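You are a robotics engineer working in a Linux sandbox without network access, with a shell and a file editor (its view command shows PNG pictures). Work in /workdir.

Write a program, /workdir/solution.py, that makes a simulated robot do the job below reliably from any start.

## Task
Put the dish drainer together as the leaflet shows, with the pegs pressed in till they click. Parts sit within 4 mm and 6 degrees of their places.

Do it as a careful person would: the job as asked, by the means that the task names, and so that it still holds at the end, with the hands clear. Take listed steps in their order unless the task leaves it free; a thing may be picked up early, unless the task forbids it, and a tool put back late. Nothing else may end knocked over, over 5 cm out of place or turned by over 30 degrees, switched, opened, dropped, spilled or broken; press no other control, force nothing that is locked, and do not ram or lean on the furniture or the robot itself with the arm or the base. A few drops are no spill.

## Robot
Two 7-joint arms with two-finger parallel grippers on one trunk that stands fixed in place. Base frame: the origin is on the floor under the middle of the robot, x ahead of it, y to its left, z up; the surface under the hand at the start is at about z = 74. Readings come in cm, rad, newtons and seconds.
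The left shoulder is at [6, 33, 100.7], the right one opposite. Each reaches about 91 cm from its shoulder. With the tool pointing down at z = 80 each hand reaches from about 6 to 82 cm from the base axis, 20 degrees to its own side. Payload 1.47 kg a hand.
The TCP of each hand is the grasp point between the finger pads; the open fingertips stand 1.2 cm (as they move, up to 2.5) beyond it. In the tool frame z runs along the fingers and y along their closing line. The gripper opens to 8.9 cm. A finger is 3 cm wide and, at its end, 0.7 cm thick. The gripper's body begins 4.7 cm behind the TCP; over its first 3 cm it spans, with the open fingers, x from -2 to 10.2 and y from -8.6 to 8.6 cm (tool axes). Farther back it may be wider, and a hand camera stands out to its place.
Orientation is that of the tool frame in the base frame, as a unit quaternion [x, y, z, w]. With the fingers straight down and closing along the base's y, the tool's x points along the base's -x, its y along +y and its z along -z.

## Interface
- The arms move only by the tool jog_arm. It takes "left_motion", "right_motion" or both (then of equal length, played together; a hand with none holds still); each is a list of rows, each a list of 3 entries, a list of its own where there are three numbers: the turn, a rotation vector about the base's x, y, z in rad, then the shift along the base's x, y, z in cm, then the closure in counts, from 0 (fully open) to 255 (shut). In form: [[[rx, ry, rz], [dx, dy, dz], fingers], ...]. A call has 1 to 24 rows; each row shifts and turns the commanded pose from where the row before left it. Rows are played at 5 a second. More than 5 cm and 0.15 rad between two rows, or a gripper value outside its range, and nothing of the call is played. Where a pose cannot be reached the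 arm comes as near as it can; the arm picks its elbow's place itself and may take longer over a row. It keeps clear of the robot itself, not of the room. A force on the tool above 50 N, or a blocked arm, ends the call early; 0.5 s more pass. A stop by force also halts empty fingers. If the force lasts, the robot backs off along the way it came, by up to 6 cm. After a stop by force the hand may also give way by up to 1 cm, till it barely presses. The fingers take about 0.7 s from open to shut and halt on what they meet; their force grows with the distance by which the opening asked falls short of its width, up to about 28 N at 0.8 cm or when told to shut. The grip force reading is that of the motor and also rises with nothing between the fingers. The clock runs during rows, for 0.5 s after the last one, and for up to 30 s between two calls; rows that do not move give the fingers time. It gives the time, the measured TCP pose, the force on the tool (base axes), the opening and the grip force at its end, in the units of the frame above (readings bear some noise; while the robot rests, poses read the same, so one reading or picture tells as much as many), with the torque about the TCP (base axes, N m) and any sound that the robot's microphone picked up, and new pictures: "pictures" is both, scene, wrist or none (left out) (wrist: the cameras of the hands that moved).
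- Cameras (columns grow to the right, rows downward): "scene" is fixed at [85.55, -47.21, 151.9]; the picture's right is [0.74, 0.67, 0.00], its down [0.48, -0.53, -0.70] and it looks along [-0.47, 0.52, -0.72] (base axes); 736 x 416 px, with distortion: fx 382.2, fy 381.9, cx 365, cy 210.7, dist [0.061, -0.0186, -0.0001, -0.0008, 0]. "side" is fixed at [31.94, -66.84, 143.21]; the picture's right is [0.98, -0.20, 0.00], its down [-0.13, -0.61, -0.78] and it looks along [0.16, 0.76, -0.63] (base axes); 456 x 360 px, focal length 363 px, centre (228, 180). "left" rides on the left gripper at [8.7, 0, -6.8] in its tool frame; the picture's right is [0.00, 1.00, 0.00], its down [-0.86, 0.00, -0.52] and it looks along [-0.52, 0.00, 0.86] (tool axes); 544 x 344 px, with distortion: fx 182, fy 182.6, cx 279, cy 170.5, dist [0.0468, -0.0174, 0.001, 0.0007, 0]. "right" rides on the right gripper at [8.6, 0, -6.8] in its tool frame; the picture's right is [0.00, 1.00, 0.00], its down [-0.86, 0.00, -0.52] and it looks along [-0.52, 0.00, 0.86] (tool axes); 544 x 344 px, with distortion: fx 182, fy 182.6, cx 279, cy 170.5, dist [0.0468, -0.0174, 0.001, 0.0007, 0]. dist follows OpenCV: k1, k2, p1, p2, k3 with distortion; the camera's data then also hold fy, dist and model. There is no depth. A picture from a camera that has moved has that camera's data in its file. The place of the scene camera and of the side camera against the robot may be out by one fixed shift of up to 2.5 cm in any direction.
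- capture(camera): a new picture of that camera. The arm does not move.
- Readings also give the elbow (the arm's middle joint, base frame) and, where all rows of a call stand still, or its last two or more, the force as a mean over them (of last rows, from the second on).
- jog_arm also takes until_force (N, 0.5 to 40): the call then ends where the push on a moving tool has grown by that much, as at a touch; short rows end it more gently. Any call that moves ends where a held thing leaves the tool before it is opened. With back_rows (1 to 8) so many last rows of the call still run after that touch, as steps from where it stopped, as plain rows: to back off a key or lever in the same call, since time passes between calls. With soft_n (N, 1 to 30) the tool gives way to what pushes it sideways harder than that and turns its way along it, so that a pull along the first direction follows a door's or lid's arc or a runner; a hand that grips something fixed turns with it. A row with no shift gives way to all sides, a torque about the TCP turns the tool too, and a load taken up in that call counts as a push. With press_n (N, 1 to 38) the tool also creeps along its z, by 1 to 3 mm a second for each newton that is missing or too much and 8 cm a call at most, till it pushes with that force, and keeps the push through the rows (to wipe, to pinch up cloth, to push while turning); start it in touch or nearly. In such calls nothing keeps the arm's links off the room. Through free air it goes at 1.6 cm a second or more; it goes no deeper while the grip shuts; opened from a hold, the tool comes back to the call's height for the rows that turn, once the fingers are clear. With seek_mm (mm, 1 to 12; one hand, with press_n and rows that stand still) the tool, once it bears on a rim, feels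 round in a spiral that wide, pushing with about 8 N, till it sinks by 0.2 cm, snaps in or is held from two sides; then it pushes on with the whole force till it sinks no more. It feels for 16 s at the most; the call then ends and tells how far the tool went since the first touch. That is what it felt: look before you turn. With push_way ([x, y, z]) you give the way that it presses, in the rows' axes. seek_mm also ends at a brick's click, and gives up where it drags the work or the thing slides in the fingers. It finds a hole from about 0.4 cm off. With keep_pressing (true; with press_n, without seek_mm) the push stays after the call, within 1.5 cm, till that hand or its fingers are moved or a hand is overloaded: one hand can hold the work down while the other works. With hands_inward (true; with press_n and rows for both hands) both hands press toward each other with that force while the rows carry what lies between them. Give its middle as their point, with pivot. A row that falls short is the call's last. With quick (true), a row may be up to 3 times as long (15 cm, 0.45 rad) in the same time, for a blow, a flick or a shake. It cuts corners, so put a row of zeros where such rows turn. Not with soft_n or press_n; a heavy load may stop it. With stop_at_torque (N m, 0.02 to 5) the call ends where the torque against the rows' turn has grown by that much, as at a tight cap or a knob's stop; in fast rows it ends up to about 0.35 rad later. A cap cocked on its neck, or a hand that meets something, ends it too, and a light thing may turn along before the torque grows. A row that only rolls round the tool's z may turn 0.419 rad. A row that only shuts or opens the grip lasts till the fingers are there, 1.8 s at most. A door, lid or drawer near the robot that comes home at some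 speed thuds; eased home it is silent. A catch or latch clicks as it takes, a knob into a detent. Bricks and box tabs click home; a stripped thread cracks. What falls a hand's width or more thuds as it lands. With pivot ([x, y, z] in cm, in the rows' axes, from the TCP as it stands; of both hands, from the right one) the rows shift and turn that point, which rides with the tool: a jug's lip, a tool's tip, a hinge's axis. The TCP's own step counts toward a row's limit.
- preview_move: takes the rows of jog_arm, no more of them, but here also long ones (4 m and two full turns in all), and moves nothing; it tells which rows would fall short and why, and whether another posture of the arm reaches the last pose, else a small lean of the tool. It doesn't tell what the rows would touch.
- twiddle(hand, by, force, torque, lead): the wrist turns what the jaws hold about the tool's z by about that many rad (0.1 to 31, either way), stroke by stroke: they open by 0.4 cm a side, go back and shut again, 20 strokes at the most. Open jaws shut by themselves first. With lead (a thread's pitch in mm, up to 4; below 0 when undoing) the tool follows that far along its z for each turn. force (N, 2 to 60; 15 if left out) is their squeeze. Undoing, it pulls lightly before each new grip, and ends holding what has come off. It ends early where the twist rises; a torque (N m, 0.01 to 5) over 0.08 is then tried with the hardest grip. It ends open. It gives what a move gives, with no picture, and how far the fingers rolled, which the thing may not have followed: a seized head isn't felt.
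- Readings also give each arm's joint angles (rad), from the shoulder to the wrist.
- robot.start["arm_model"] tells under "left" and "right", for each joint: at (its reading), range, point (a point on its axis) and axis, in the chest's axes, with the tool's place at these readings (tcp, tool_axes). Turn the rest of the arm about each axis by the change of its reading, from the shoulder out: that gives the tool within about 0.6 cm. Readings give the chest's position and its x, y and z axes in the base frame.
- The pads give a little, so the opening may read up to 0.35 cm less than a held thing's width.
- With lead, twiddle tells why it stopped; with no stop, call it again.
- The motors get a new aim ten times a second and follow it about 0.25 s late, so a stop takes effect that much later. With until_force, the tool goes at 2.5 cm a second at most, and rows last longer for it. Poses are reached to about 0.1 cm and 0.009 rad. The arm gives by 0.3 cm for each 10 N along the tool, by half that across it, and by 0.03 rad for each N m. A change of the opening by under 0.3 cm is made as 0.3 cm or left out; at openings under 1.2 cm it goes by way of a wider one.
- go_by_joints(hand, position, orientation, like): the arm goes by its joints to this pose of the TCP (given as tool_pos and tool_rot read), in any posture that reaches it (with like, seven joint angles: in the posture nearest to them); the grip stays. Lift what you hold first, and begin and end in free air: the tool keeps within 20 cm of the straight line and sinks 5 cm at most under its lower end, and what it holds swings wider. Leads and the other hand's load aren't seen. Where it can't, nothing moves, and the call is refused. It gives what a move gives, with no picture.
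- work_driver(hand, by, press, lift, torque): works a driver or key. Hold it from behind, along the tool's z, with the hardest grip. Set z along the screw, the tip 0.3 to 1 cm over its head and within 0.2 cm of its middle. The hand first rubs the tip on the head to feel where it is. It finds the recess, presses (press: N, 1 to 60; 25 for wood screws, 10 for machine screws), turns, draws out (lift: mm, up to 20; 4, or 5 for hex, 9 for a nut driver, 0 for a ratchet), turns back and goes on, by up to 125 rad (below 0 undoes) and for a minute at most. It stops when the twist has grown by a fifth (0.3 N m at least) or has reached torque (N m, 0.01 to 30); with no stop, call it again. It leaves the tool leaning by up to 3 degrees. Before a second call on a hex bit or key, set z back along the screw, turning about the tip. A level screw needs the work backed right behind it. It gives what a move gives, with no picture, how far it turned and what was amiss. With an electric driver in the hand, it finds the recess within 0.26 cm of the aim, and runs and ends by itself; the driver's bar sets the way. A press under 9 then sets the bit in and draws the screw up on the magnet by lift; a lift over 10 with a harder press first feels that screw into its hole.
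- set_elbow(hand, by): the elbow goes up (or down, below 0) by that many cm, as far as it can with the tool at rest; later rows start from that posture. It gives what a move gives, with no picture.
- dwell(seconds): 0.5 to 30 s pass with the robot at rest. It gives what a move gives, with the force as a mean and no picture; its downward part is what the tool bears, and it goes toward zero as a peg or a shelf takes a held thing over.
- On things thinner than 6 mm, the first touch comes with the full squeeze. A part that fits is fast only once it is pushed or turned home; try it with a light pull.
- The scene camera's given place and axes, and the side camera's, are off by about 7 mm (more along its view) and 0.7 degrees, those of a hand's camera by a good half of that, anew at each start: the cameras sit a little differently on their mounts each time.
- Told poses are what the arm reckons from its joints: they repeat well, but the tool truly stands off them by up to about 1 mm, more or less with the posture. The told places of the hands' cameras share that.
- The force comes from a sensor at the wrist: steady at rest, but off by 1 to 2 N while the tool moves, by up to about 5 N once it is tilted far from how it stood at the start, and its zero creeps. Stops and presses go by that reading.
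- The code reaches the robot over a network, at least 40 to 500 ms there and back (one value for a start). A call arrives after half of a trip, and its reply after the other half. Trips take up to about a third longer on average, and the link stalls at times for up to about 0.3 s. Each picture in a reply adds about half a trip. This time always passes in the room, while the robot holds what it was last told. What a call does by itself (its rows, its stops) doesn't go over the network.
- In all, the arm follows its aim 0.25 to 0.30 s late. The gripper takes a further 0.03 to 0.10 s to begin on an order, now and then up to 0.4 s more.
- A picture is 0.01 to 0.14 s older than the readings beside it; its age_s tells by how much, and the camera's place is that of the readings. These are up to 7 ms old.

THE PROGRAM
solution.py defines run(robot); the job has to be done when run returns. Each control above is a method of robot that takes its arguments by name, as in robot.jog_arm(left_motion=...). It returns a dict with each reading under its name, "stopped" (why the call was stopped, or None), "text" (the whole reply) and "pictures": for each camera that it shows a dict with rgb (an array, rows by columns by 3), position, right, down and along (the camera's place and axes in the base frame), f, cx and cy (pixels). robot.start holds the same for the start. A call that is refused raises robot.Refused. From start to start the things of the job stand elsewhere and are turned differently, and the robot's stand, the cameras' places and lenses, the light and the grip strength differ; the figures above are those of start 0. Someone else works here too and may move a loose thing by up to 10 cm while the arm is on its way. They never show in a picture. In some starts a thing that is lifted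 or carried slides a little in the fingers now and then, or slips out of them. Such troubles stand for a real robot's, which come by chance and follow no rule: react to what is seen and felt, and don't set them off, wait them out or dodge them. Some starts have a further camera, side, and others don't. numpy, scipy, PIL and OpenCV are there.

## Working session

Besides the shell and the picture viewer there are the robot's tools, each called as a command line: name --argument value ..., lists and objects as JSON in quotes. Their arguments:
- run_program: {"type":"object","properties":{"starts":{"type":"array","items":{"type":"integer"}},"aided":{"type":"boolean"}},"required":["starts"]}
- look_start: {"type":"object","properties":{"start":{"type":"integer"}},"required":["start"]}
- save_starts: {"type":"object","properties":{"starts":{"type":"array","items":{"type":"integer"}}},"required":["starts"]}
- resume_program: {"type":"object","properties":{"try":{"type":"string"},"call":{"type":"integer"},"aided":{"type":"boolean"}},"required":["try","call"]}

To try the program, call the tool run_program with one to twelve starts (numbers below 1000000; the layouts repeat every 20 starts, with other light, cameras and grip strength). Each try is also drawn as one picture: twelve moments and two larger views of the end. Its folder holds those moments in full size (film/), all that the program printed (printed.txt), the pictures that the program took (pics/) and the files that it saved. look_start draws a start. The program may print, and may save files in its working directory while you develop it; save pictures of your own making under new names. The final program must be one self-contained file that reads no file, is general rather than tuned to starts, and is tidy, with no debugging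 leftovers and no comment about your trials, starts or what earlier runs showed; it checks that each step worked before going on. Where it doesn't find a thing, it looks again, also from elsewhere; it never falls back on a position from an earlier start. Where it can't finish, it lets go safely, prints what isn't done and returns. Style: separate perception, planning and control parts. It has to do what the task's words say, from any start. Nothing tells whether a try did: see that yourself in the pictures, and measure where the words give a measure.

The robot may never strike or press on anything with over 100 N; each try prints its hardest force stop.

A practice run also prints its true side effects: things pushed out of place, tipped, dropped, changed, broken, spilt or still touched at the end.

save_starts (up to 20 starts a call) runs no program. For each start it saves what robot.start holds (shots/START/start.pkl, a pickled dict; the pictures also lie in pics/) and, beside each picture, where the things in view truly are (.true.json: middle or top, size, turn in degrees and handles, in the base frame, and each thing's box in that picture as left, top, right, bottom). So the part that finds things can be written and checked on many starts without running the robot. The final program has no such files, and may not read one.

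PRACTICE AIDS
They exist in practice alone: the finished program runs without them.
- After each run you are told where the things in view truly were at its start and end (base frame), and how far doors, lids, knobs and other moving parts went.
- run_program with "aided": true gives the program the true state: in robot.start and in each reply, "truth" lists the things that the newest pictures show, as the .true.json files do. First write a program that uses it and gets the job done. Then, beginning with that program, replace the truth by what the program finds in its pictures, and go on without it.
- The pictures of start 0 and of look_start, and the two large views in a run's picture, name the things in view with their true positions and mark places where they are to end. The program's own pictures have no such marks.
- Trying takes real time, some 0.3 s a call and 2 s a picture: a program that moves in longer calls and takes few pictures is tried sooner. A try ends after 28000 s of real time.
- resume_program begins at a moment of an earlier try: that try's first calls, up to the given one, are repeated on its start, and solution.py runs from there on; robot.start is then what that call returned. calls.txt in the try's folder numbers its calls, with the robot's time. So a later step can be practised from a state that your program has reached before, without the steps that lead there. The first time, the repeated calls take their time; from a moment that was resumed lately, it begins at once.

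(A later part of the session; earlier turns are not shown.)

```bash
cd /workdir; cat src/f_job*
```

```text
# ========================================================================================= the job

def facing_like(pose, earlier):
    """A rectangle's pose, turned half round if that is more like its earlier one."""
    return pose if earlier is None or angle_between(pose, earlier) < 90 else pose @ turn("z", 180)


class Lookout:
    """Takes the hands' cameras to where they can see, and keeps the world up to date."""
    # For the left hand, and mirrored for the right: the place looked at, the camera's azimuth and its slant.
    OVERVIEWS = [[((50, 33), 0, -10), ((58, 3), 0, -20), ((48, 20), -90, -5)],
                 [((45, 45), 20, 0), ((48, 8), -45, -10), ((66, 18), 0, -25)]]

    def __init__(self, world, arms):
        self.world, self.arms = world, arms
        self.hints = []             # places where missing parts were last known to be
        self.disagreement = None    # between the working hand's and the watching hand's camera on where the base is

    def park(self, arm):
        if not arm.parked:
            arm.travel(shift(24, 52 * arm.side, self.world.table + 34) @ tool_down(45 * arm.side), Terrain(self.world))
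            arm.parked = True

    def go(self, arm, goal):
        """Moves one arm, after the other has made room."""
        terrain = Terrain(self.world)
        self.park(arm.other)
        arm.untwist(terrain)
        return arm.travel(goal, terrain)

    def tour(self, arm, poses):
        if poses and angle_between(arm.pose, poses[-1]) < angle_between(arm.pose, poses[0]):
            poses = poses[::-1]
        views = []
        for pose in poses:
            self.go(arm, pose)
            views.append(arm.look())
        return views

    def around(self, arm, targets, distance, count, slants=(20,)):
        return self.tour(arm, viewpoints(arm, Terrain(self.world), arm.body, targets, distance, count, slants))

    def nearest(self, point):
        return min(self.arms.values(), key=lambda arm: norm(arm.shoulder[:2] - point[:2]))

    def missing(self):
        """The kinds of which a part is neither known to be on the table nor in a hand."""
        known = [part.kind for part in self.world.parts] + [arm.load for arm in self.arms.values()]
        kinds = [kind for kind, _ in STEPS]
        return [kind for kind in dict.fromkeys(kinds) if known.count(kind) < kinds.count(kind)]

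    def survey(self):
        """Finds the base, the boards, the leaflet and the loose parts anew."""
        world = self.world
        world.unknown = LEAFLET_HEIGHT
        base, boards = self.overview()
        self.hints += [part.centre for part in world.parts if part.seat is None and not part.in_holder]
        world.parts, world.unknown = world.seated(), PARTS_HEIGHT
        world.move_base(facing_like(base, world.base))
        arms = list(self.arms.values())[::-1]
        for arm in arms:
            if not arm.camera.calibrated:
                self.calibrate(arm)
            elif arm is arms[0]:
                tag('rebase')  #DBG
                self.measure_base(arm, self.around(arm, [carry(world.base, (0, 0, 2))], 24, 3), (1.5, 1.0, 0.5, 0.25))
            for board in boards:
                if self.nearest(board[:3, 3]) is arm:
                    self.inspect_board(arm, board)
        if world.hoop_board is None or world.cup_board is None:
            raise Trouble("the two boards couldn't be told apart")
        world.unknown = 0
        dbg_world(world)  #DBG

    def overview(self):
        """The rough poses of the base and of the boards."""
        world, views = self.world, []
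        for spots in self.OVERVIEWS:
            tag('over')  #DBG
            for arm in self.arms.values():
                poses = [looking_at((x, y * arm.side, world.table), 46, azimuth * arm.side, off) for (x, y), azimuth, off in spots]
                views += self.tour(arm, [Terrain(world).hover(pose, arm.body) for pose in poses])
                learn_table([view for view in views if view.camera is arm.camera], world.table)
            survey = Survey(views, world.table, *WORK_AREA, 1.0, 22)
            bases, boards = find_rectangles(survey, "base", BASE_HALF, 2, 1), find_rectangles(survey, "wood", BOARD_HALF, 1, 2)
            world.leaflet = find_leaflet(views, world.table)
            if bases and len(boards) == 2 and world.leaflet is not None:
                break
        if not bases or len(boards) < 2:
            raise Trouble("the base and the two boards weren't all found")
        return bases[0], boards

    def calibrate(self, arm):
        world, views = self.world, []
        for count in (7, 5):
            tag('calib')  #DBG
            views += self.around(arm, carry(world.base, [(5, 0, 2), (-5, 0, 2)]), 22, count, (20, 45, -8))
            base = calibrate(views, orient_base(views, world.base))
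            if base is not None:
                world.move_base(base)
                return
        raise Trouble(f"the {arm.hand} camera couldn't be calibrated on the base")

    def inspect_board(self, arm, board):
        """Measures a board, tells which of the two it is, and finds its parts."""
        world = self.world
        tag('board')  #DBG
        views = self.around(arm, [carry(board, (0, 0, 3))], 32, 5, (15, 25))
        fit = fit_board(views, board)
        dbg('board', fit.matched, fit.sought, fit.pose[:3, 3], yaw_of(fit.pose))  #DBG
        if fit.share < 0.4:
            raise Trouble("a board isn't where it was")
        board = world.flat(fit.pose)
        if world.cup_board is None:
            ways = [pose for pose in (board, board @ turn("z", 180)) if len(parts_in_holders(views, pose, [PEG], PEG_HOLDERS)) > 1]
        else:
            ways = [facing_like(board, world.cup_board)] if gap(board, world.cup_board) < 15 else []
        if not ways:
            world.hoop_board = board
            world.parts += parts_in_holders(views, board, HOOPS, HOOP_SLOTS)
            return
        world.cup_board = board = ways[0]
        world.parts += parts_in_holders(views, board, [PEG], PEG_HOLDERS) + parts_in_holders(views, board, [DIVIDER], [DIVIDER_SLOT])
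        for kind in (CUP, SPOUT):
            fit = find_free(views, world, kind, board[:2, 3], 27) if kind in self.missing() else None
            if fit and (kind is SPOUT or mouth_contrast(views, fit.pose, None) > 0):
                world.parts.append(Part(kind, fit.pose))

    def check_holders(self, views, spot):
        """Finds the parts that have dropped back into the holders near a place."""
        world = self.world
        for kinds, holder in world.empty_holders():
            kinds = [kind for kind in kinds if kind in self.missing()]
            for part in parts_in_holders(views, holder, kinds, [np.eye(4)]) if kinds and norm((holder[:3, 3] - spot)[:2]) < 14 else ():
                fit = fit_upright(views, part.kind, part.pose, world.part_cloud())
                dbg_part(' in holder', part, fit)  #DBG
                if fit.share > 0.55 and fit.matched > 30:
                    world.parts.append(replace(part, pose=fit.pose))

    def search_near(self, spot, distance=27):
        """Looks about a place on the table for the parts that are missing, however they lie."""
        world = self.world
        spot = np.r_[np.clip(spot[:2], (32, -66), (72, 66)), world.table + 2]
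        world.unknown = PARTS_HEIGHT
        tag('search')  #DBG
        views = self.around(self.nearest(spot), [spot], distance, 6, (15, 35))
        if norm(spot - world.base[:3, 3]) < 22:
            self.measure_base(self.nearest(spot), views, (1.5, 1.0, 0.5, 0.25))
        self.check_holders(views, spot)
        for kind in sorted(self.missing(), key=lambda kind: -np.prod(kind.size)):
            while kind in self.missing() and len(views) > 2:
                fit = find_anyhow(views, world, kind, spot, 22)
                if fit.share < 0.5:
                    break
                centre = carry(fit.pose, kind.middle)
                tag('close')  #DBG
                close = self.around(self.nearest(centre), [centre], 20, 6, (45, 20))
                fit = find_anyhow(close + views * (len(close) < 4), world, kind, centre, 10)
                if fit.share < (0.62 if kind.shade == "green" else 0.72) or fit.matched < 60:
                    break
                world.add_found(kind, fit.pose)
        world.unknown = 0

    def search(self, needed):
        """Looks for missing parts at the hinted places; then over the table, piece by piece, till none of the needed kind is missing."""
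        start = (self.hints or [self.world.base[:3, 3]])[-1]
        while self.hints and self.missing():
            self.search_near(self.hints.pop())
        self.hints = []
        for spot in sorted(grid((38, 60), range(-60, 61, 24)), key=lambda spot: norm(spot - start[:2])):
            if needed in self.missing():
                self.search_near(spot, 30 if abs(spot[1]) < 50 else 38)

    def measure_part(self, part, views):
        """Updates a loose part's pose from close views."""
        world, kind = self.world, part.kind
        if part.seat is not None:
            return
        if part.in_holder:
            fit = fit_upright(views, kind, part.pose, world.part_cloud([part]))
        else:
            views = [view.without(world.lookalikes(kind, [part])) for view in views]
            fit = fit_free(views, world, kind, part.pose, world.obstacles([part]), (0.6, 0.3) if part.astray else (1.2, 0.6, 0.3))
        dbg_part(' part', part, fit)  #DBG
        latest = part_marks(views[-1], kind, fit.pose, 0.25, world.obstacles([part]), -1 if part.astray else kind.size[2] - 3)
        gone = latest.sought > 60 and latest.matched(fit.pose) < 0.1 * latest.sought
        dbg('   latest', latest.matched(fit.pose), latest.sought)  #DBG
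        if gone or fit.share < 0.38 or fit.matched < 11:
            raise Trouble(f"the {kind.name} isn't where it was")
        part.pose = world.rested(kind, fit.pose) if part.astray else fit.pose

    def fit_base(self, arm, views, reaches=(1.0, 0.5, 0.25)):
        """The base's Fit in some views, in which the arm's load may be in the way."""
        world, load = self.world, arm.load and carry(arm.held, arm.load.cloud)
        return fit_base(views, world.base, world.free_bores(), world.part_cloud(), load, reaches)

    def measure_base(self, arm, views, reaches=(1.0, 0.5, 0.25)):
        world, fit = self.world, self.fit_base(arm, views, reaches)
        dbg(' base', D['tag'], fit.matched, fit.sought, (inv(world.base) @ fit.pose)[:3, 3], round(yaw_of(inv(world.base) @ fit.pose), 2), fit.doubt[2:], dbg_base(fit.pose))  #DBG
        if fit.share < 0.45 or fit.matched < 15:
            raise Trouble("the base isn't where it was")
        world.move_base(fit.pose)

    def post_watcher(self, arm):
        """Brings the other hand's camera to where it sees the arm's load from the side, if there is such a place."""
        terrain, self.disagreement = Terrain(self.world), None
        pose = watching(arm.other, terrain, arm, carry(arm.pose @ arm.held, arm.load.middle))
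        dbg(' watcher', None if pose is None else (pose[:3, 3], round(180 - tilt_of(pose))))  #DBG
        if pose is not None:
            arm.other.travel(pose, terrain)

    def side_views(self, arm):
        """What the other hand's camera sees of the arm's work, if it is watching. It also notices if the base has been pushed."""
        world = self.world
        if arm.other.parked:
            return []
        view = arm.other.look().without_hand(arm.pose, gripper_boxes(arm.opening))
        view.tool = arm.pose
        if self.disagreement is not None:
            view = view.moved(self.disagreement)
        fit = self.fit_base(arm, [view])
        dbg('  side base', fit.matched, fit.sought, (inv(world.base) @ fit.pose)[:3, 3], dbg_base(fit.pose))  #DBG
        if fit.share > 0.5 and fit.matched > 30:
            if self.disagreement is None:
                self.disagreement = world.base @ inv(fit.pose)
                return [view.moved(self.disagreement)]
            if norm(carry(fit.pose, BORES) - carry(world.base, BORES), axis=1).max() > 0.15:
                world.move_base(fit.pose)
        return [view]

    def measure_load(self, arm, own, others=()):
        """Updates how the part sits in the hand."""
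        world, kind, into_tool = self.world, arm.load, inv(arm.pose)
        others = [view.without(world.lookalikes(kind)).moved(into_tool) for view in others]
        fit = fit_in_hand(own.moved(into_tool), others, kind, arm.held, arm.hold.pivot(kind), carry(into_tool, world.obstacles()))
        dbg_held(arm, fit)  #DBG
        arm.hold = replace(arm.hold, tool_in_part=inv(fit.pose))

    def measure_offered(self, giver, views):
        """The pose of the giver's load as the other hand's camera sees it."""
        kind, pose = giver.load, giver.pose @ giver.held
        views = [view.without_hand(giver.pose, gripper_boxes(giver.opening)) for view in views]
        pivot = giver.hold.pivot(kind)
        fits = [fit_part(views, kind, pose, pivot, (0.02, 0.02, 0.02, 0.2, 0.2, 0.2), (0.5, 0.3, 0.2))]
        if fits[0].share < 0.75:
            changes = [np.eye(4), turn("y", 15), turn("y", -15)] + [turn("x", roll) for roll in range(-80, 81, 10) if kind in HOOPS]
            fits += [fit_part(views, kind, pose @ pivot @ change @ inv(pivot), pivot, (0.15, 0.15, 0.03, 0.7, 0.2, 0.7), (1.3, 0.8, 0.5, 0.3, 0.2))
                     for change in changes]
        fit = max(fits, key=lambda fit: fit.matched * fit.share)
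        dbg(' offered', len(views), fit.matched, fit.sought, len(fits), offset_between(kind, fit.pose, pose), brief(kind, fit.pose))  #DBG
        if fit.share < 0.45 or fit.matched * fit.share < 6:
            raise Trouble(f"the {kind.name} can't be made out in the {giver.hand} hand")
        giver.hold = replace(giver.hold, tool_in_part=inv(fit.pose) @ giver.pose)
        return fit.pose

    def standing(self, part, views):
        """A fitted part's pose if the views show it in its seat, else None."""
        kind, world = part.kind, self.world
        views = [view.without(world.lookalikes(kind, [part])) for view in views] if kind in HOOPS else views
        above = {PEG: 1.7, DIVIDER: 8.3, SPOUT: -1}.get(kind, 2.0)
        lean = 0.03 if kind in (*HOOPS, SPOUT) else 0.01
        fit = fit_part(views, kind, part.pose, shift(z=1), (lean, lean, 0.01, 0.1, 0.1, 0.15), (0.6, 0.3, 0.2), world.obstacles([part]), above)
        dbg_part(' stands ' + kind.name, part, fit)  #DBG
        offset = carry(fit.pose, kind.middle) - part.centre
        return fit.pose if fit.share > 0.55 and fit.matched > 15 and norm(offset[:2]) < 0.5 and offset[2] < 0.4 else None

    def confirm(self, arm, part, views):
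        """A fitted part's pose as the views show it, or else a look from all round. If it isn't in its seat, it counts as lost."""
        pose = self.standing(part, views)
        if pose is None:
            tag('again')  #DBG
            pose = self.standing(part, self.around(arm, [part.centre], 20, 4, (20, 40)))
< truncated lines 274-286 >
...rt in world.seated():
            self.confirm(self.nearest(part.centre), part, views)


class Job:
    """Fits the parts one by one, checking each, and looks again when something goes wrong."""
    MOST_SETBACKS, MOST_ACTIONS = 8, 80     # for one step
    INNER_PECKS = ring(0.15, 0, 8)[[0, 4, 2, 6, 1, 5, 3, 7], :2]
    OUTER_PECKS = ring(0.28, 0, 8)[:, :2]

    def __init__(self, robot):
        self.link = Link(robot)
        self.arms = {hand: Arm(self.link, hand) for hand in ("left", "right")}
        self.world = World()
        self.planner = Planner(self.world, self.arms)
        self.lookout = Lookout(self.world, self.arms)
        self.surveyed = False

    def run(self):
        world, planner = self.world, self.planner
        actions, fewest, finished = 0, len(STEPS), False
        while not finished and actions < self.MOST_ACTIONS and planner.setbacks < self.MOST_SETBACKS:
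            actions += 1
            try:
                self.catch_up()
                if world.open_steps():
                    self.advance(*world.open_steps()[0])
                else:
                    self.lookout.inspect_drainer()
                    finished = True
            except Slip as slip:
                print(f"Searching, as {slip}.")
                dbg_trouble(self, slip)  #DBG
                self.lookout.hints.append(slip.place)
            except Trouble as trouble:
                print(f"Looking again, as {trouble}.")
                dbg_trouble(self, trouble)  #DBG
                self.surveyed = False
                planner.setbacks += 1
            if len(world.open_steps()) < fewest:
                actions, fewest, planner.setbacks = 0, len(world.open_steps()), 0
        self.finish()

    def catch_up(self):
        """Brings what is known of the table up to date."""
        if not self.surveyed:
            self.lookout.survey()
            self.surveyed = True
        if self.world.open_steps():
            self.lookout.search(self.world.open_steps()[0][0])

    def finish(self):
        """Frees and clears the hands, and tells what is left undone."""
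        for action, arm in itertools.product((self.put_away, self.lookout.park), self.arms.values()):
            try:
                action(arm)
            except Trouble as trouble:
                print(f"While clearing the hands, {trouble}.")
        undone = [kind.name for kind, _ in self.world.open_steps()]
        print("Not fitted: " + ", ".join(undone) if undone else "All parts are fitted.")

    def advance(self, kind, seat):
        """Takes the next action toward one of the leaflet's steps."""
        arm = next((arm for arm in self.arms.values() if arm.load), None)
        if arm is None:
            return self.fetch(kind, seat)
        if arm.load is not kind:
            return self.put_away(arm)
        target = self.planner.best_target(arm, alike(kind, self.world.base @ seat)) if arm.hold.fitting else None
        if target is None:
            return self.hand_over(arm, seat)
        return self.insert(arm, inv(self.world.base) @ target)

    def fetch(self, kind, seat):
        """Takes up a part for the seat, or clears something out of its way."""
        if not self.world.loose(kind):
            raise Trouble(f"the {kind.name} wasn't found")
        move = self.planner.next_move(kind, seat)
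        if move is None:
            raise Trouble(f"the {kind.name} can't be brought to its place")
        part, plan = move
        self.take(part, plan)
        if plan.target is not None:
            self.put_down(plan.arm, plan.target)

    def take(self, part, plan):
        """Picks the part up."""
        arm, hold, kind, lookout = plan.arm, plan.hold, part.kind, self.lookout
        dbg_step(self, part, plan)  #DBG
        views = []
        if part.astray or part.seat is None and kind in (CUP, SPOUT, DIVIDER):
            tag('see')  #DBG
            views = lookout.around(arm, [part.centre], 17, 3, (30,))
            lookout.measure_part(part, views)

        def before(distance):
            return shift(*(distance * hold.way(part.pose))) @ part.pose @ hold.tool_in_part

        terrain, body = Terrain(self.world), hand_body(plan.opening)
        clear = next((distance for distance in range(4, 20) if terrain.lift(before(distance), body) == 0), 20)
        arm.open_to(plan.opening)
        if not lookout.go(arm, before(clear)):
            raise Trouble(f"the hand didn't get to the {kind.name}")
        tag('pre')  #DBG
        views.append(arm.look())
        lookout.measure_part(part, views)
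        arm.settle(before(clear), tolerance=0.15)
        on_floor = over_floor(self.world, before(0), hold.width) < 0.3 and not hold.fitting
        try:
            if arm.slide(before(0.5 * on_floor)[:3, 3] - arm.pose[:3, 3], 0.6, until_force=4):
                raise Trouble(f"the hand met something on its way to the {kind.name}")
            tag('at')  #DBG
            views.append(arm.look())
            lookout.measure_part(part, views)
            arm.settle(before(0.5 * on_floor), tolerance=0.06)
            if on_floor:
                arm.feel_down(1.3, step=0.1)
                dbg(' floor', over_floor(self.world, arm.pose, arm.opening), arm.reading('contact_force'))  #DBG
            lightly = on_floor and by_the_edges(part, hold)     # a hard squeeze would ride up over them
            if lightly:
                arm.slide(-0.3 * UP)
            arm.grip(kind, gripped(hold, inv(arm.pose) @ part.pose), plan.opening, lightly)
        except Trouble:
            arm.slide(clear * hold.way(part.pose), 1.5)
            raise
        way_out = self.planner.way_out(part, hold) if part.astray else np.zeros(3)
        self.world.parts.remove(part)
        tag('lift')  #DBG
        if way_out.any():
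            dbg(' way out', way_out)  #DBG
            arm.slide(way_out, 0.5, until_force=8)
        arm.slide((3.5 if part.seat is None else kind.entry + 2) * UP, 0.7)
        lookout.measure_load(arm, arm.look())

    def hand_over(self, giver, seat):
        """Passes the load to the other hand, which takes it with a better hold; puts it down if that can't be done."""
        kind, planner = giver.load, self.planner
        fitting = {arm: planner.fitting_holds(arm, kind, seat) for arm in self.arms.values()}
        for _ in range(4):
            plan = planner.hand_over(giver, giver.hold, kind, fitting)
            if plan is None:
                break
            dbg_hand(giver, plan)  #DBG
            try:
                return self.pass_on(giver, plan)
            except Slip:
                raise
            except Trouble as trouble:
                print(f"Offering it anew, as {trouble}.")
                dbg_trouble(self, trouble)  #DBG
                planner.setbacks += 0.5
        self.put_away(giver)

    def pass_on(self, giver, plan):
        kind, taker, hold, lookout, terrain = giver.load, plan.arm, plan.hold, self.lookout, Terrain(self.world)
        tag('give')  #DBG
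        lookout.go(giver, plan.target @ giver.hold.tool_in_part)
        taker.open_to(plan.opening)
        expected, views = giver.pose @ giver.held, []
        for pose in taking_views(taker, giver, terrain, expected, hold):
            taker.travel(pose, terrain)
            views.append(taker.look())
        pose = lookout.measure_offered(giver, views)
        if offset_between(kind, pose, expected) > 2 or next(open_beside(giver.hold, kind, [hold], 0.25), None) is None:
            raise Trouble(f"the {kind.name} has shifted in the {giver.hand} hand")
        try:
            for distance in (4, 0):
                if taker.follow(straight(taker.pose, pose @ hold.tool_in_part @ shift(z=-distance), 0.8), until_force=4):
                    raise Trouble("the hands met")
                tag('take')  #DBG
                views.append(taker.look())
                pose = lookout.measure_offered(giver, views)
            taker.settle(pose @ hold.tool_in_part, tolerance=0.06)
            taker.grip(kind, gripped(hold, inv(taker.pose) @ pose), plan.opening)
        except Trouble:
            taker.back_off(HAND_OVER_WAY)
            raise
        giver.open_to(giver.hold.release)
        giver.back_off(HAND_OVER_WAY)
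        tag('taken')  #DBG
        lookout.measure_load(taker, taker.look(), [giver.look().without_hand(taker.pose, gripper_boxes(taker.opening))])

    def let_go(self, arm, part):
        """Leaves the load where it is, as `part`."""
        hold = arm.hold
        arm.open_to(hold.release)
        self.world.parts.append(part)
        arm.slide(5 * hold.way(part.pose), 1.0)

    def slot_in(self, arm, target):
        """Lets the load down into a slot of its board. True if it went in."""
        self.lookout.go(arm, raised(target @ arm.hold.tool_in_part, 3.5))
        self.lookout.measure_load(arm, arm.look())
        for across in (0, 0.15, -0.15, 0.3, -0.3, 0.45, -0.45):
            arm.slide(0.6 * UP)
            arm.settle(raised(target, 2.3) @ shift(y=across) @ arm.hold.tool_in_part, arm.held[:3, 3])
            arm.feel_down(2.8)
            dbg_in(arm, target, f'slot {across}')  #DBG
            if self.height(arm, target) < 0.7:
                return True
        return False

    def put_down(self, arm, target):
        """Sets the load down on a free spot or in a slot."""
        part = Part(arm.load, target)
        if any(gap(target, slot) < 0.1 for slot in self.planner.slots(arm.load)):
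            part.in_holder = self.slot_in(arm, target)
        else:
            self.lookout.go(arm, raised(target @ arm.hold.tool_in_part, 1.5))
            arm.feel_down(3.5)
        self.let_go(arm, part)
        if part.astray:
            self.world.parts.remove(part)
            self.lookout.search_near(part.centre)

    def put_away(self, arm):
        """Frees the hand."""
        if arm.load:
            target = self.planner.resting_place(arm)
            if target is None:
                raise Trouble(f"there is no place to put the {arm.load.name} down")
            self.put_down(arm, target)

    @staticmethod
    def height(arm, target):
        return (arm.pose @ arm.held)[2, 3] - target[2, 3]

    def peck(self, arm, target, offset, seek):
        """Lets the load down from a little beside the target. True if it went in."""
        kind = arm.load
        if not arm.settle(shift(*offset) @ raised(target, kind.entry + 0.5) @ arm.hold.tool_in_part, arm.held[:3, 3]):
            return False
        arm.feel_down(min(kind.entry + 1.0, 2.9))
        dbg_in(arm, target, offset)  #DBG
        if seek and self.height(arm, target) > kind.entry - 0.6:
            arm.seek()
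            dbg_in(arm, target, 'seek')  #DBG
        if kind is DIVIDER and self.height(arm, target) < kind.entry - 1.0:
            arm.feel_down(self.height(arm, target) + 0.5, step=0.4)
            dbg_in(arm, target, 'on')  #DBG
        touch = self.height(arm, target)
        if 0.2 < touch < kind.entry + {PEG: 0.3, SPOUT: -0.8}.get(kind, -0.15):
            arm.feel_down(touch + 0.3, force=8, step=0.15)
            dbg_in(arm, target, 'push')  #DBG
        if kind is PEG:     # it stops short of the target till it is pressed
            return self.height(arm, target) < max(0.8, touch - 0.45)
        return self.height(arm, target) < 0.55

    def press(self, arm, target):
        """Presses a peg till it clicks."""
        for force in (16, 22, 28):
            arm.feel_down(self.height(arm, target) + 1.0, force=force, step=0.1)
            dbg_in(arm, target, force)  #DBG
            if self.link.readings.get("heard") or self.height(arm, target) < 0.1:
                return
        raise Trouble("the peg didn't click")

    def insert(self, arm, seat):
        """Puts the load into its seat."""
        world, lookout = self.world, self.lookout
        rounds = [[((0, 0), arm.load is CUP)] + [(offset, False) for offset in self.INNER_PECKS],
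                  [((0, 0), True)] + [(offset, False) for offset in self.OUTER_PECKS]]
        for pecks in rounds:
            self.aim(arm, seat)
            for offset, seek in pecks:
                if self.peck(arm, world.base @ seat, offset, seek):
                    return self.fasten(arm, seat)
                arm.slide((showing_height(arm.load) - self.height(arm, world.base @ seat)) * UP, 0.7)
                tag('near')  #DBG
                lookout.measure_load(arm, arm.look(), lookout.side_views(arm))
        arm.hold = replace(arm.hold, fitting=False)
        raise Trouble(f"the {arm.load.name} doesn't go into its seat")

    def aim(self, arm, seat):
        """Measures the base and the load, and brings the load close over its seat, with the other hand watching."""
        world, lookout = self.world, self.lookout
        tag('hover')  #DBG
        views = lookout.tour(arm, [view_of_base(arm, Terrain(world), arm.body, world.base, world.base @ seat @ arm.hold.tool_in_part)])
        lookout.measure_base(arm, views)
        lookout.measure_load(arm, views[0])
        lookout.go(arm, raised(world.base @ seat @ arm.hold.tool_in_part, showing_height(arm.load)))
        tag('near')  #DBG
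        lookout.post_watcher(arm)
        views.append(arm.look())
        lookout.measure_base(arm, views)
        lookout.measure_load(arm, views[1], lookout.side_views(arm))

    def fasten(self, arm, seat):
        """Presses the load home where that is needed, lets go, and checks that it stays."""
        world, kind = self.world, arm.load
        if kind is PEG:
            self.press(arm, world.base @ seat)
        part = Part(kind, world.base @ seat, seat)
        self.let_go(arm, part)
        tag('out')  #DBG
        pose, bias = self.lookout.confirm(arm, part, [arm.look(), *self.lookout.side_views(arm)]), 0.0
        for step in (0.1, 0.1, 0.07, 0.07, 0.05) if kind in HOOPS else ():
            if tilt_of(pose) < 1.6:
                break
            bias -= math.copysign(step, pose[:3, 2] @ part.pose[:3, 1])
            dbg('== straighten', bias)  #DBG
            self.nip(arm, part, carry(part.pose, kind.hold + np.array([0, bias, 0])))
            pose = self.lookout.confirm(arm, part, [arm.look(), *self.lookout.side_views(arm)])

    def nip(self, arm, part, point):
        """Stands up a hoop that leans in its bores: the fingertips close on its bar so as to bring it to `point`."""
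        hold, pads = arm.hold, (0, 0, fingertip(part.kind.width) - 1.0)
        tool = frame((part.pose @ hold.tool_in_part)[:3, :3], point) @ inv(shift(*pads))
        above = shift(*(4 * hold.way(part.pose))) @ tool
        arm.open_to(3.0)
        if gap(arm.pose, above) > 3:
            self.lookout.go(arm, above)
        if arm.settle(above, tolerance=0.15) and arm.settle(tool, pads):
            arm.open_to(0)
            arm.open_to(hold.release)
        arm.slide(5.5 * hold.way(part.pose), 1.0)


def run(robot):
    Job(robot).run()
```

```bash
cd /workdir; sed -n 262,292p src/f_job.py; cat src/e_control.py
```

```text
        lean = 0.03 if kind in (*HOOPS, SPOUT) else 0.01
        fit = fit_part(views, kind, part.pose, shift(z=1), (lean, lean, 0.01, 0.1, 0.1, 0.15), (0.6, 0.3, 0.2), world.obstacles([part]), above)
        dbg_part(' stands ' + kind.name, part, fit)  #DBG
        offset = carry(fit.pose, kind.middle) - part.centre
        return fit.pose if fit.share > 0.55 and fit.matched > 15 and norm(offset[:2]) < 0.5 and offset[2] < 0.4 else None

    def confirm(self, arm, part, views):
        """A fitted part's pose as the views show it, or else a look from all round. If it isn't in its seat, it counts as lost."""
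        pose = self.standing(part, views)
        if pose is None:
            tag('again')  #DBG
            pose = self.standing(part, self.around(arm, [part.centre], 20, 4, (20, 40)))
        if pose is None:
            self.world.parts.remove(part)
            raise Slip(f"the {part.kind.name} isn't in its seat", part.centre)
        return pose

    def inspect_drainer(self):
        """Checks that all the fitted parts are still in their seats."""
        world = self.world
        arm = self.nearest(world.base[:3, 3])
        tag('end')  #DBG
        views = self.around(arm, carry(world.base, [(7, 0, 5), (-5, 0, 5)]), 26, 6, (20, 40))
        self.measure_base(arm, views)
        for part in world.seated():
            self.confirm(self.nearest(part.centre), part, views)


class Job:
    """Fits the parts one by one, checking each, and looks again when something goes wrong."""
    MOST_SETBACKS, MOST_ACTIONS = 8, 80     # for one step

# ========================================================================================= control

ROWS_PER_CALL = 24
ROWS_PER_LEG = 12           # of a way through the air; the elbow is checked after each leg
SHUT = 255
GRIP_TOLERANCE = 0.22       # between the opening and the width of what is held
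LIGHT_SQUEEZE = 0.33


class Trouble(Exception):
    """A step didn't work out; the text says how."""


class Refusal(Trouble):
    """The robot wouldn't make a move."""


class Slip(Trouble):
    """A part has got away, near a known place."""

    def __init__(self, text, place):
        super().__init__(text)
        self.place = place


class Link:
    """The robot and its latest readings."""

    def __init__(self, robot):
        self.robot, self.readings, self.arms = robot, robot.start, []

    def call(self, control, **arguments):
        """Returns why the call was stopped, or None."""
        try:
            self.readings = getattr(self.robot, control)(**arguments)
        except self.robot.Refused as refusal:
            raise Refusal(f"the robot refused a move: {refusal}")
        dbg_call(self, control, arguments)  #DBG
        for arm in self.arms:
            if arm.load and arm.opening < arm.hold.width - GRIP_TOLERANCE:
                lost, arm.load = arm.load, None
                raise Slip(f"the {lost.name} slipped out of the fingers", carry(arm.pose @ arm.held, lost.middle))
        return self.readings["stopped"]


class Arm(Kinematics):
    """One arm with its gripper and its camera."""

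    def __init__(self, link, hand):
        super().__init__(link.robot.start, hand)
        self.link, self.hand = link, hand
        self.camera = Camera()
        self.closure = 0
        self.load, self.hold = None, None       # the Kind of part that the hand holds, and its Hold
        self.parked = False
        link.arms.append(self)

    def reading(self, name):
        return np.array(self.link.readings[f"{self.hand}_{name}"], float)

    @property
    def other(self):
        return next(arm for arm in self.link.arms if arm is not self)

    @property
    def pose(self):
        return frame(Rotation.from_quat(self.reading("tool_rot")).as_matrix(), self.reading("tool_pos"))

    @property
    def joints(self):
        return self.reading("joint angles")

    @property
    def opening(self):
        return float(self.reading("opening"))

    @property
    def held(self):
        """The load's pose in the tool frame."""
        return inv(self.hold.tool_in_part)

    @property
    def body(self):
        return hand_body(self.opening, self.load, self.load and self.held)

    def jog(self, steps, **options):
        """Plays (turn, shift) steps. Returns why they were stopped, or None."""
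        rows = [[np.asarray(swing, float).tolist(), np.asarray(step, float).tolist(), self.closure] for swing, step in steps]
        for first in range(0, len(rows), ROWS_PER_CALL):
            stopped = self.link.call("jog_arm", **{f"{self.hand}_motion": rows[first:first + ROWS_PER_CALL]}, **options)
            if stopped:
                return stopped
        return None

    def follow(self, poses, **options):
        poses = straight(self.pose, poses[0]) + poses[1:] if poses else poses
        return self.jog([(rotvec(b @ inv(a)), b[:3, 3] - a[:3, 3]) for a, b in zip([self.pose] + poses, poses)], **options)

    def slide(self, vector, step=4.5, **options):
        """Shifts the tool without turning it."""
        count = max(1, math.ceil(norm(vector) / step))
        return self.jog([(np.zeros(3), np.asarray(vector) / count)] * count, **options)

    def wait(self, rows=1, **options):
        return self.jog([(np.zeros(3), np.zeros(3))] * rows, **options)

    def raise_elbow(self, terrain):
        """The arm lets its elbow sink sideways as the tool tilts; this brings it up again, away from the things on the table."""
        if abs(self.joints[2]) > 0.5 and terrain.lift(self.pose, self.body) == 0:
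            self.link.call("set_elbow", hand=self.hand, by=30)

    def untwist(self, terrain):
        """The shoulder and the wrist can slip into mirrored postures, close to their limits; this brings them out."""
        shoulder, wrist = abs(self.joints[2]) > 1.8, self.joints[5] < -0.5
        if not shoulder and not wrist:
            return
        joints = self.upper_arm_upright(self.pose[:3, 3])
        pose = self.forward(joints)[0]
        if wrist:
            self.follow([terrain.cruise(self, self.pose, self.body)])
            self.slide((pose - self.pose)[:3, 3])
        else:
            self.travel(pose, terrain)
        dbg('  UNTWIST', self.hand, self.joints, gap(self.pose, pose))  #DBG
        with contextlib.suppress(Refusal):
            self.link.call("go_by_joints", hand=self.hand, position=pose[:3, 3].tolist(),
                           orientation=Rotation.from_matrix(pose[:3, :3]).as_quat().tolist(), like=joints.tolist())
        dbg('  UNTWISTED', self.joints)  #DBG

    def travel(self, goal, terrain):
        """Goes to the goal over the terrain, feeling its way on the last stretch down. True if it got there."""
        body, self.parked = self.body, False
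        for _ in range(3):
            self.raise_elbow(terrain)
            poses = route(self, terrain, self.pose, self.joints, goal, body)
            for first in range(0, len(poses), ROWS_PER_LEG):
                leg = poses[first:first + ROWS_PER_LEG]
                if self.follow(leg) or gap(self.pose, leg[-1]) > 3:
                    break
                self.raise_elbow(terrain)
            above = self.pose
            if norm((above - goal)[:2, 3]) > 3 or angle_between(above, goal) > 8:
                sidestep = np.array([3, 5 * self.side, 1])      # away from the trunk and from the other arm
                if terrain.lift(shift(*sidestep) @ self.pose, body) == 0:
                    self.slide(sidestep)
                continue
            if gap(above, goal) > 0.3 and self.follow(straight(above, goal, 1.5), until_force=6):
                self.follow(straight(self.pose, above))
                raise Trouble(f"the {self.hand} hand met something on its way down")
            if gap(self.pose, goal) < 0.4 and angle_between(self.pose, goal) < 1.5:
                return True
        dbg('  short', self.hand, goal[:3, 3], self.pose[:3, 3], angle_between(self.pose, goal), self.joints)  #DBG
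        return False

    def settle(self, goal, point=(0, 0, 0), tolerance=0.035):
        """Brings a point of the tool frame exactly over where it is at the goal. False if something is in the way."""
        for _ in range(3):
            if angle_between(self.pose, goal) < 0.45 and gap(self.pose, goal) < 1.0:
                break
            if self.follow(straight(self.pose, goal, 0.8), until_force=5):
                return False
        for _ in range(6):
            error = carry(goal, point) - carry(self.pose, point)
            if norm(error[:2]) < tolerance:
                break
            if self.slide(error + (0.15 * UP if norm(error) < 0.13 else 0), until_force=5):
                return False
        return True

    def feel_down(self, depth, force=3.0, step=0.2):
        """Sinks by `depth`, or till the tool meets something. True if it met something."""
        return self.slide(-depth * UP, step, until_force=force) is not None

    def seek(self):
        """Feels round on a rim for the way in."""
        self.wait(2, press_n=9, seek_mm=5, push_way=(-UP).tolist())

    def open_to(self, opening):
        self.load = None
        self.closure = int(np.clip(round(SHUT * (1 - opening / FULL_OPENING)), 0, SHUT))
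        self.wait()

    def grip(self, kind, hold, opening, lightly=False):
        """Shuts the fingers on a part; if they don't meet it as they should, they go back to `opening`."""
        self.open_to(hold.width - LIGHT_SQUEEZE if lightly else 0)
        dbg(' grip', self.opening, self.reading('gripper_force'), self.reading('contact_force'))  #DBG
        if abs(self.opening - hold.width) > GRIP_TOLERANCE:
            self.open_to(opening)
            raise Trouble(f"the fingers missed the {kind.name}")
        self.load, self.hold = kind, hold

    def back_off(self, distance):
        self.slide(-distance * self.pose[:3, 2], 1.5)

    def look(self):
        picture = self.link.robot.capture(camera=self.hand)["pictures"][self.hand]
        dbg_shot(self, picture)  #DBG
        return View(picture, self.pose, self.opening, self.camera)
```

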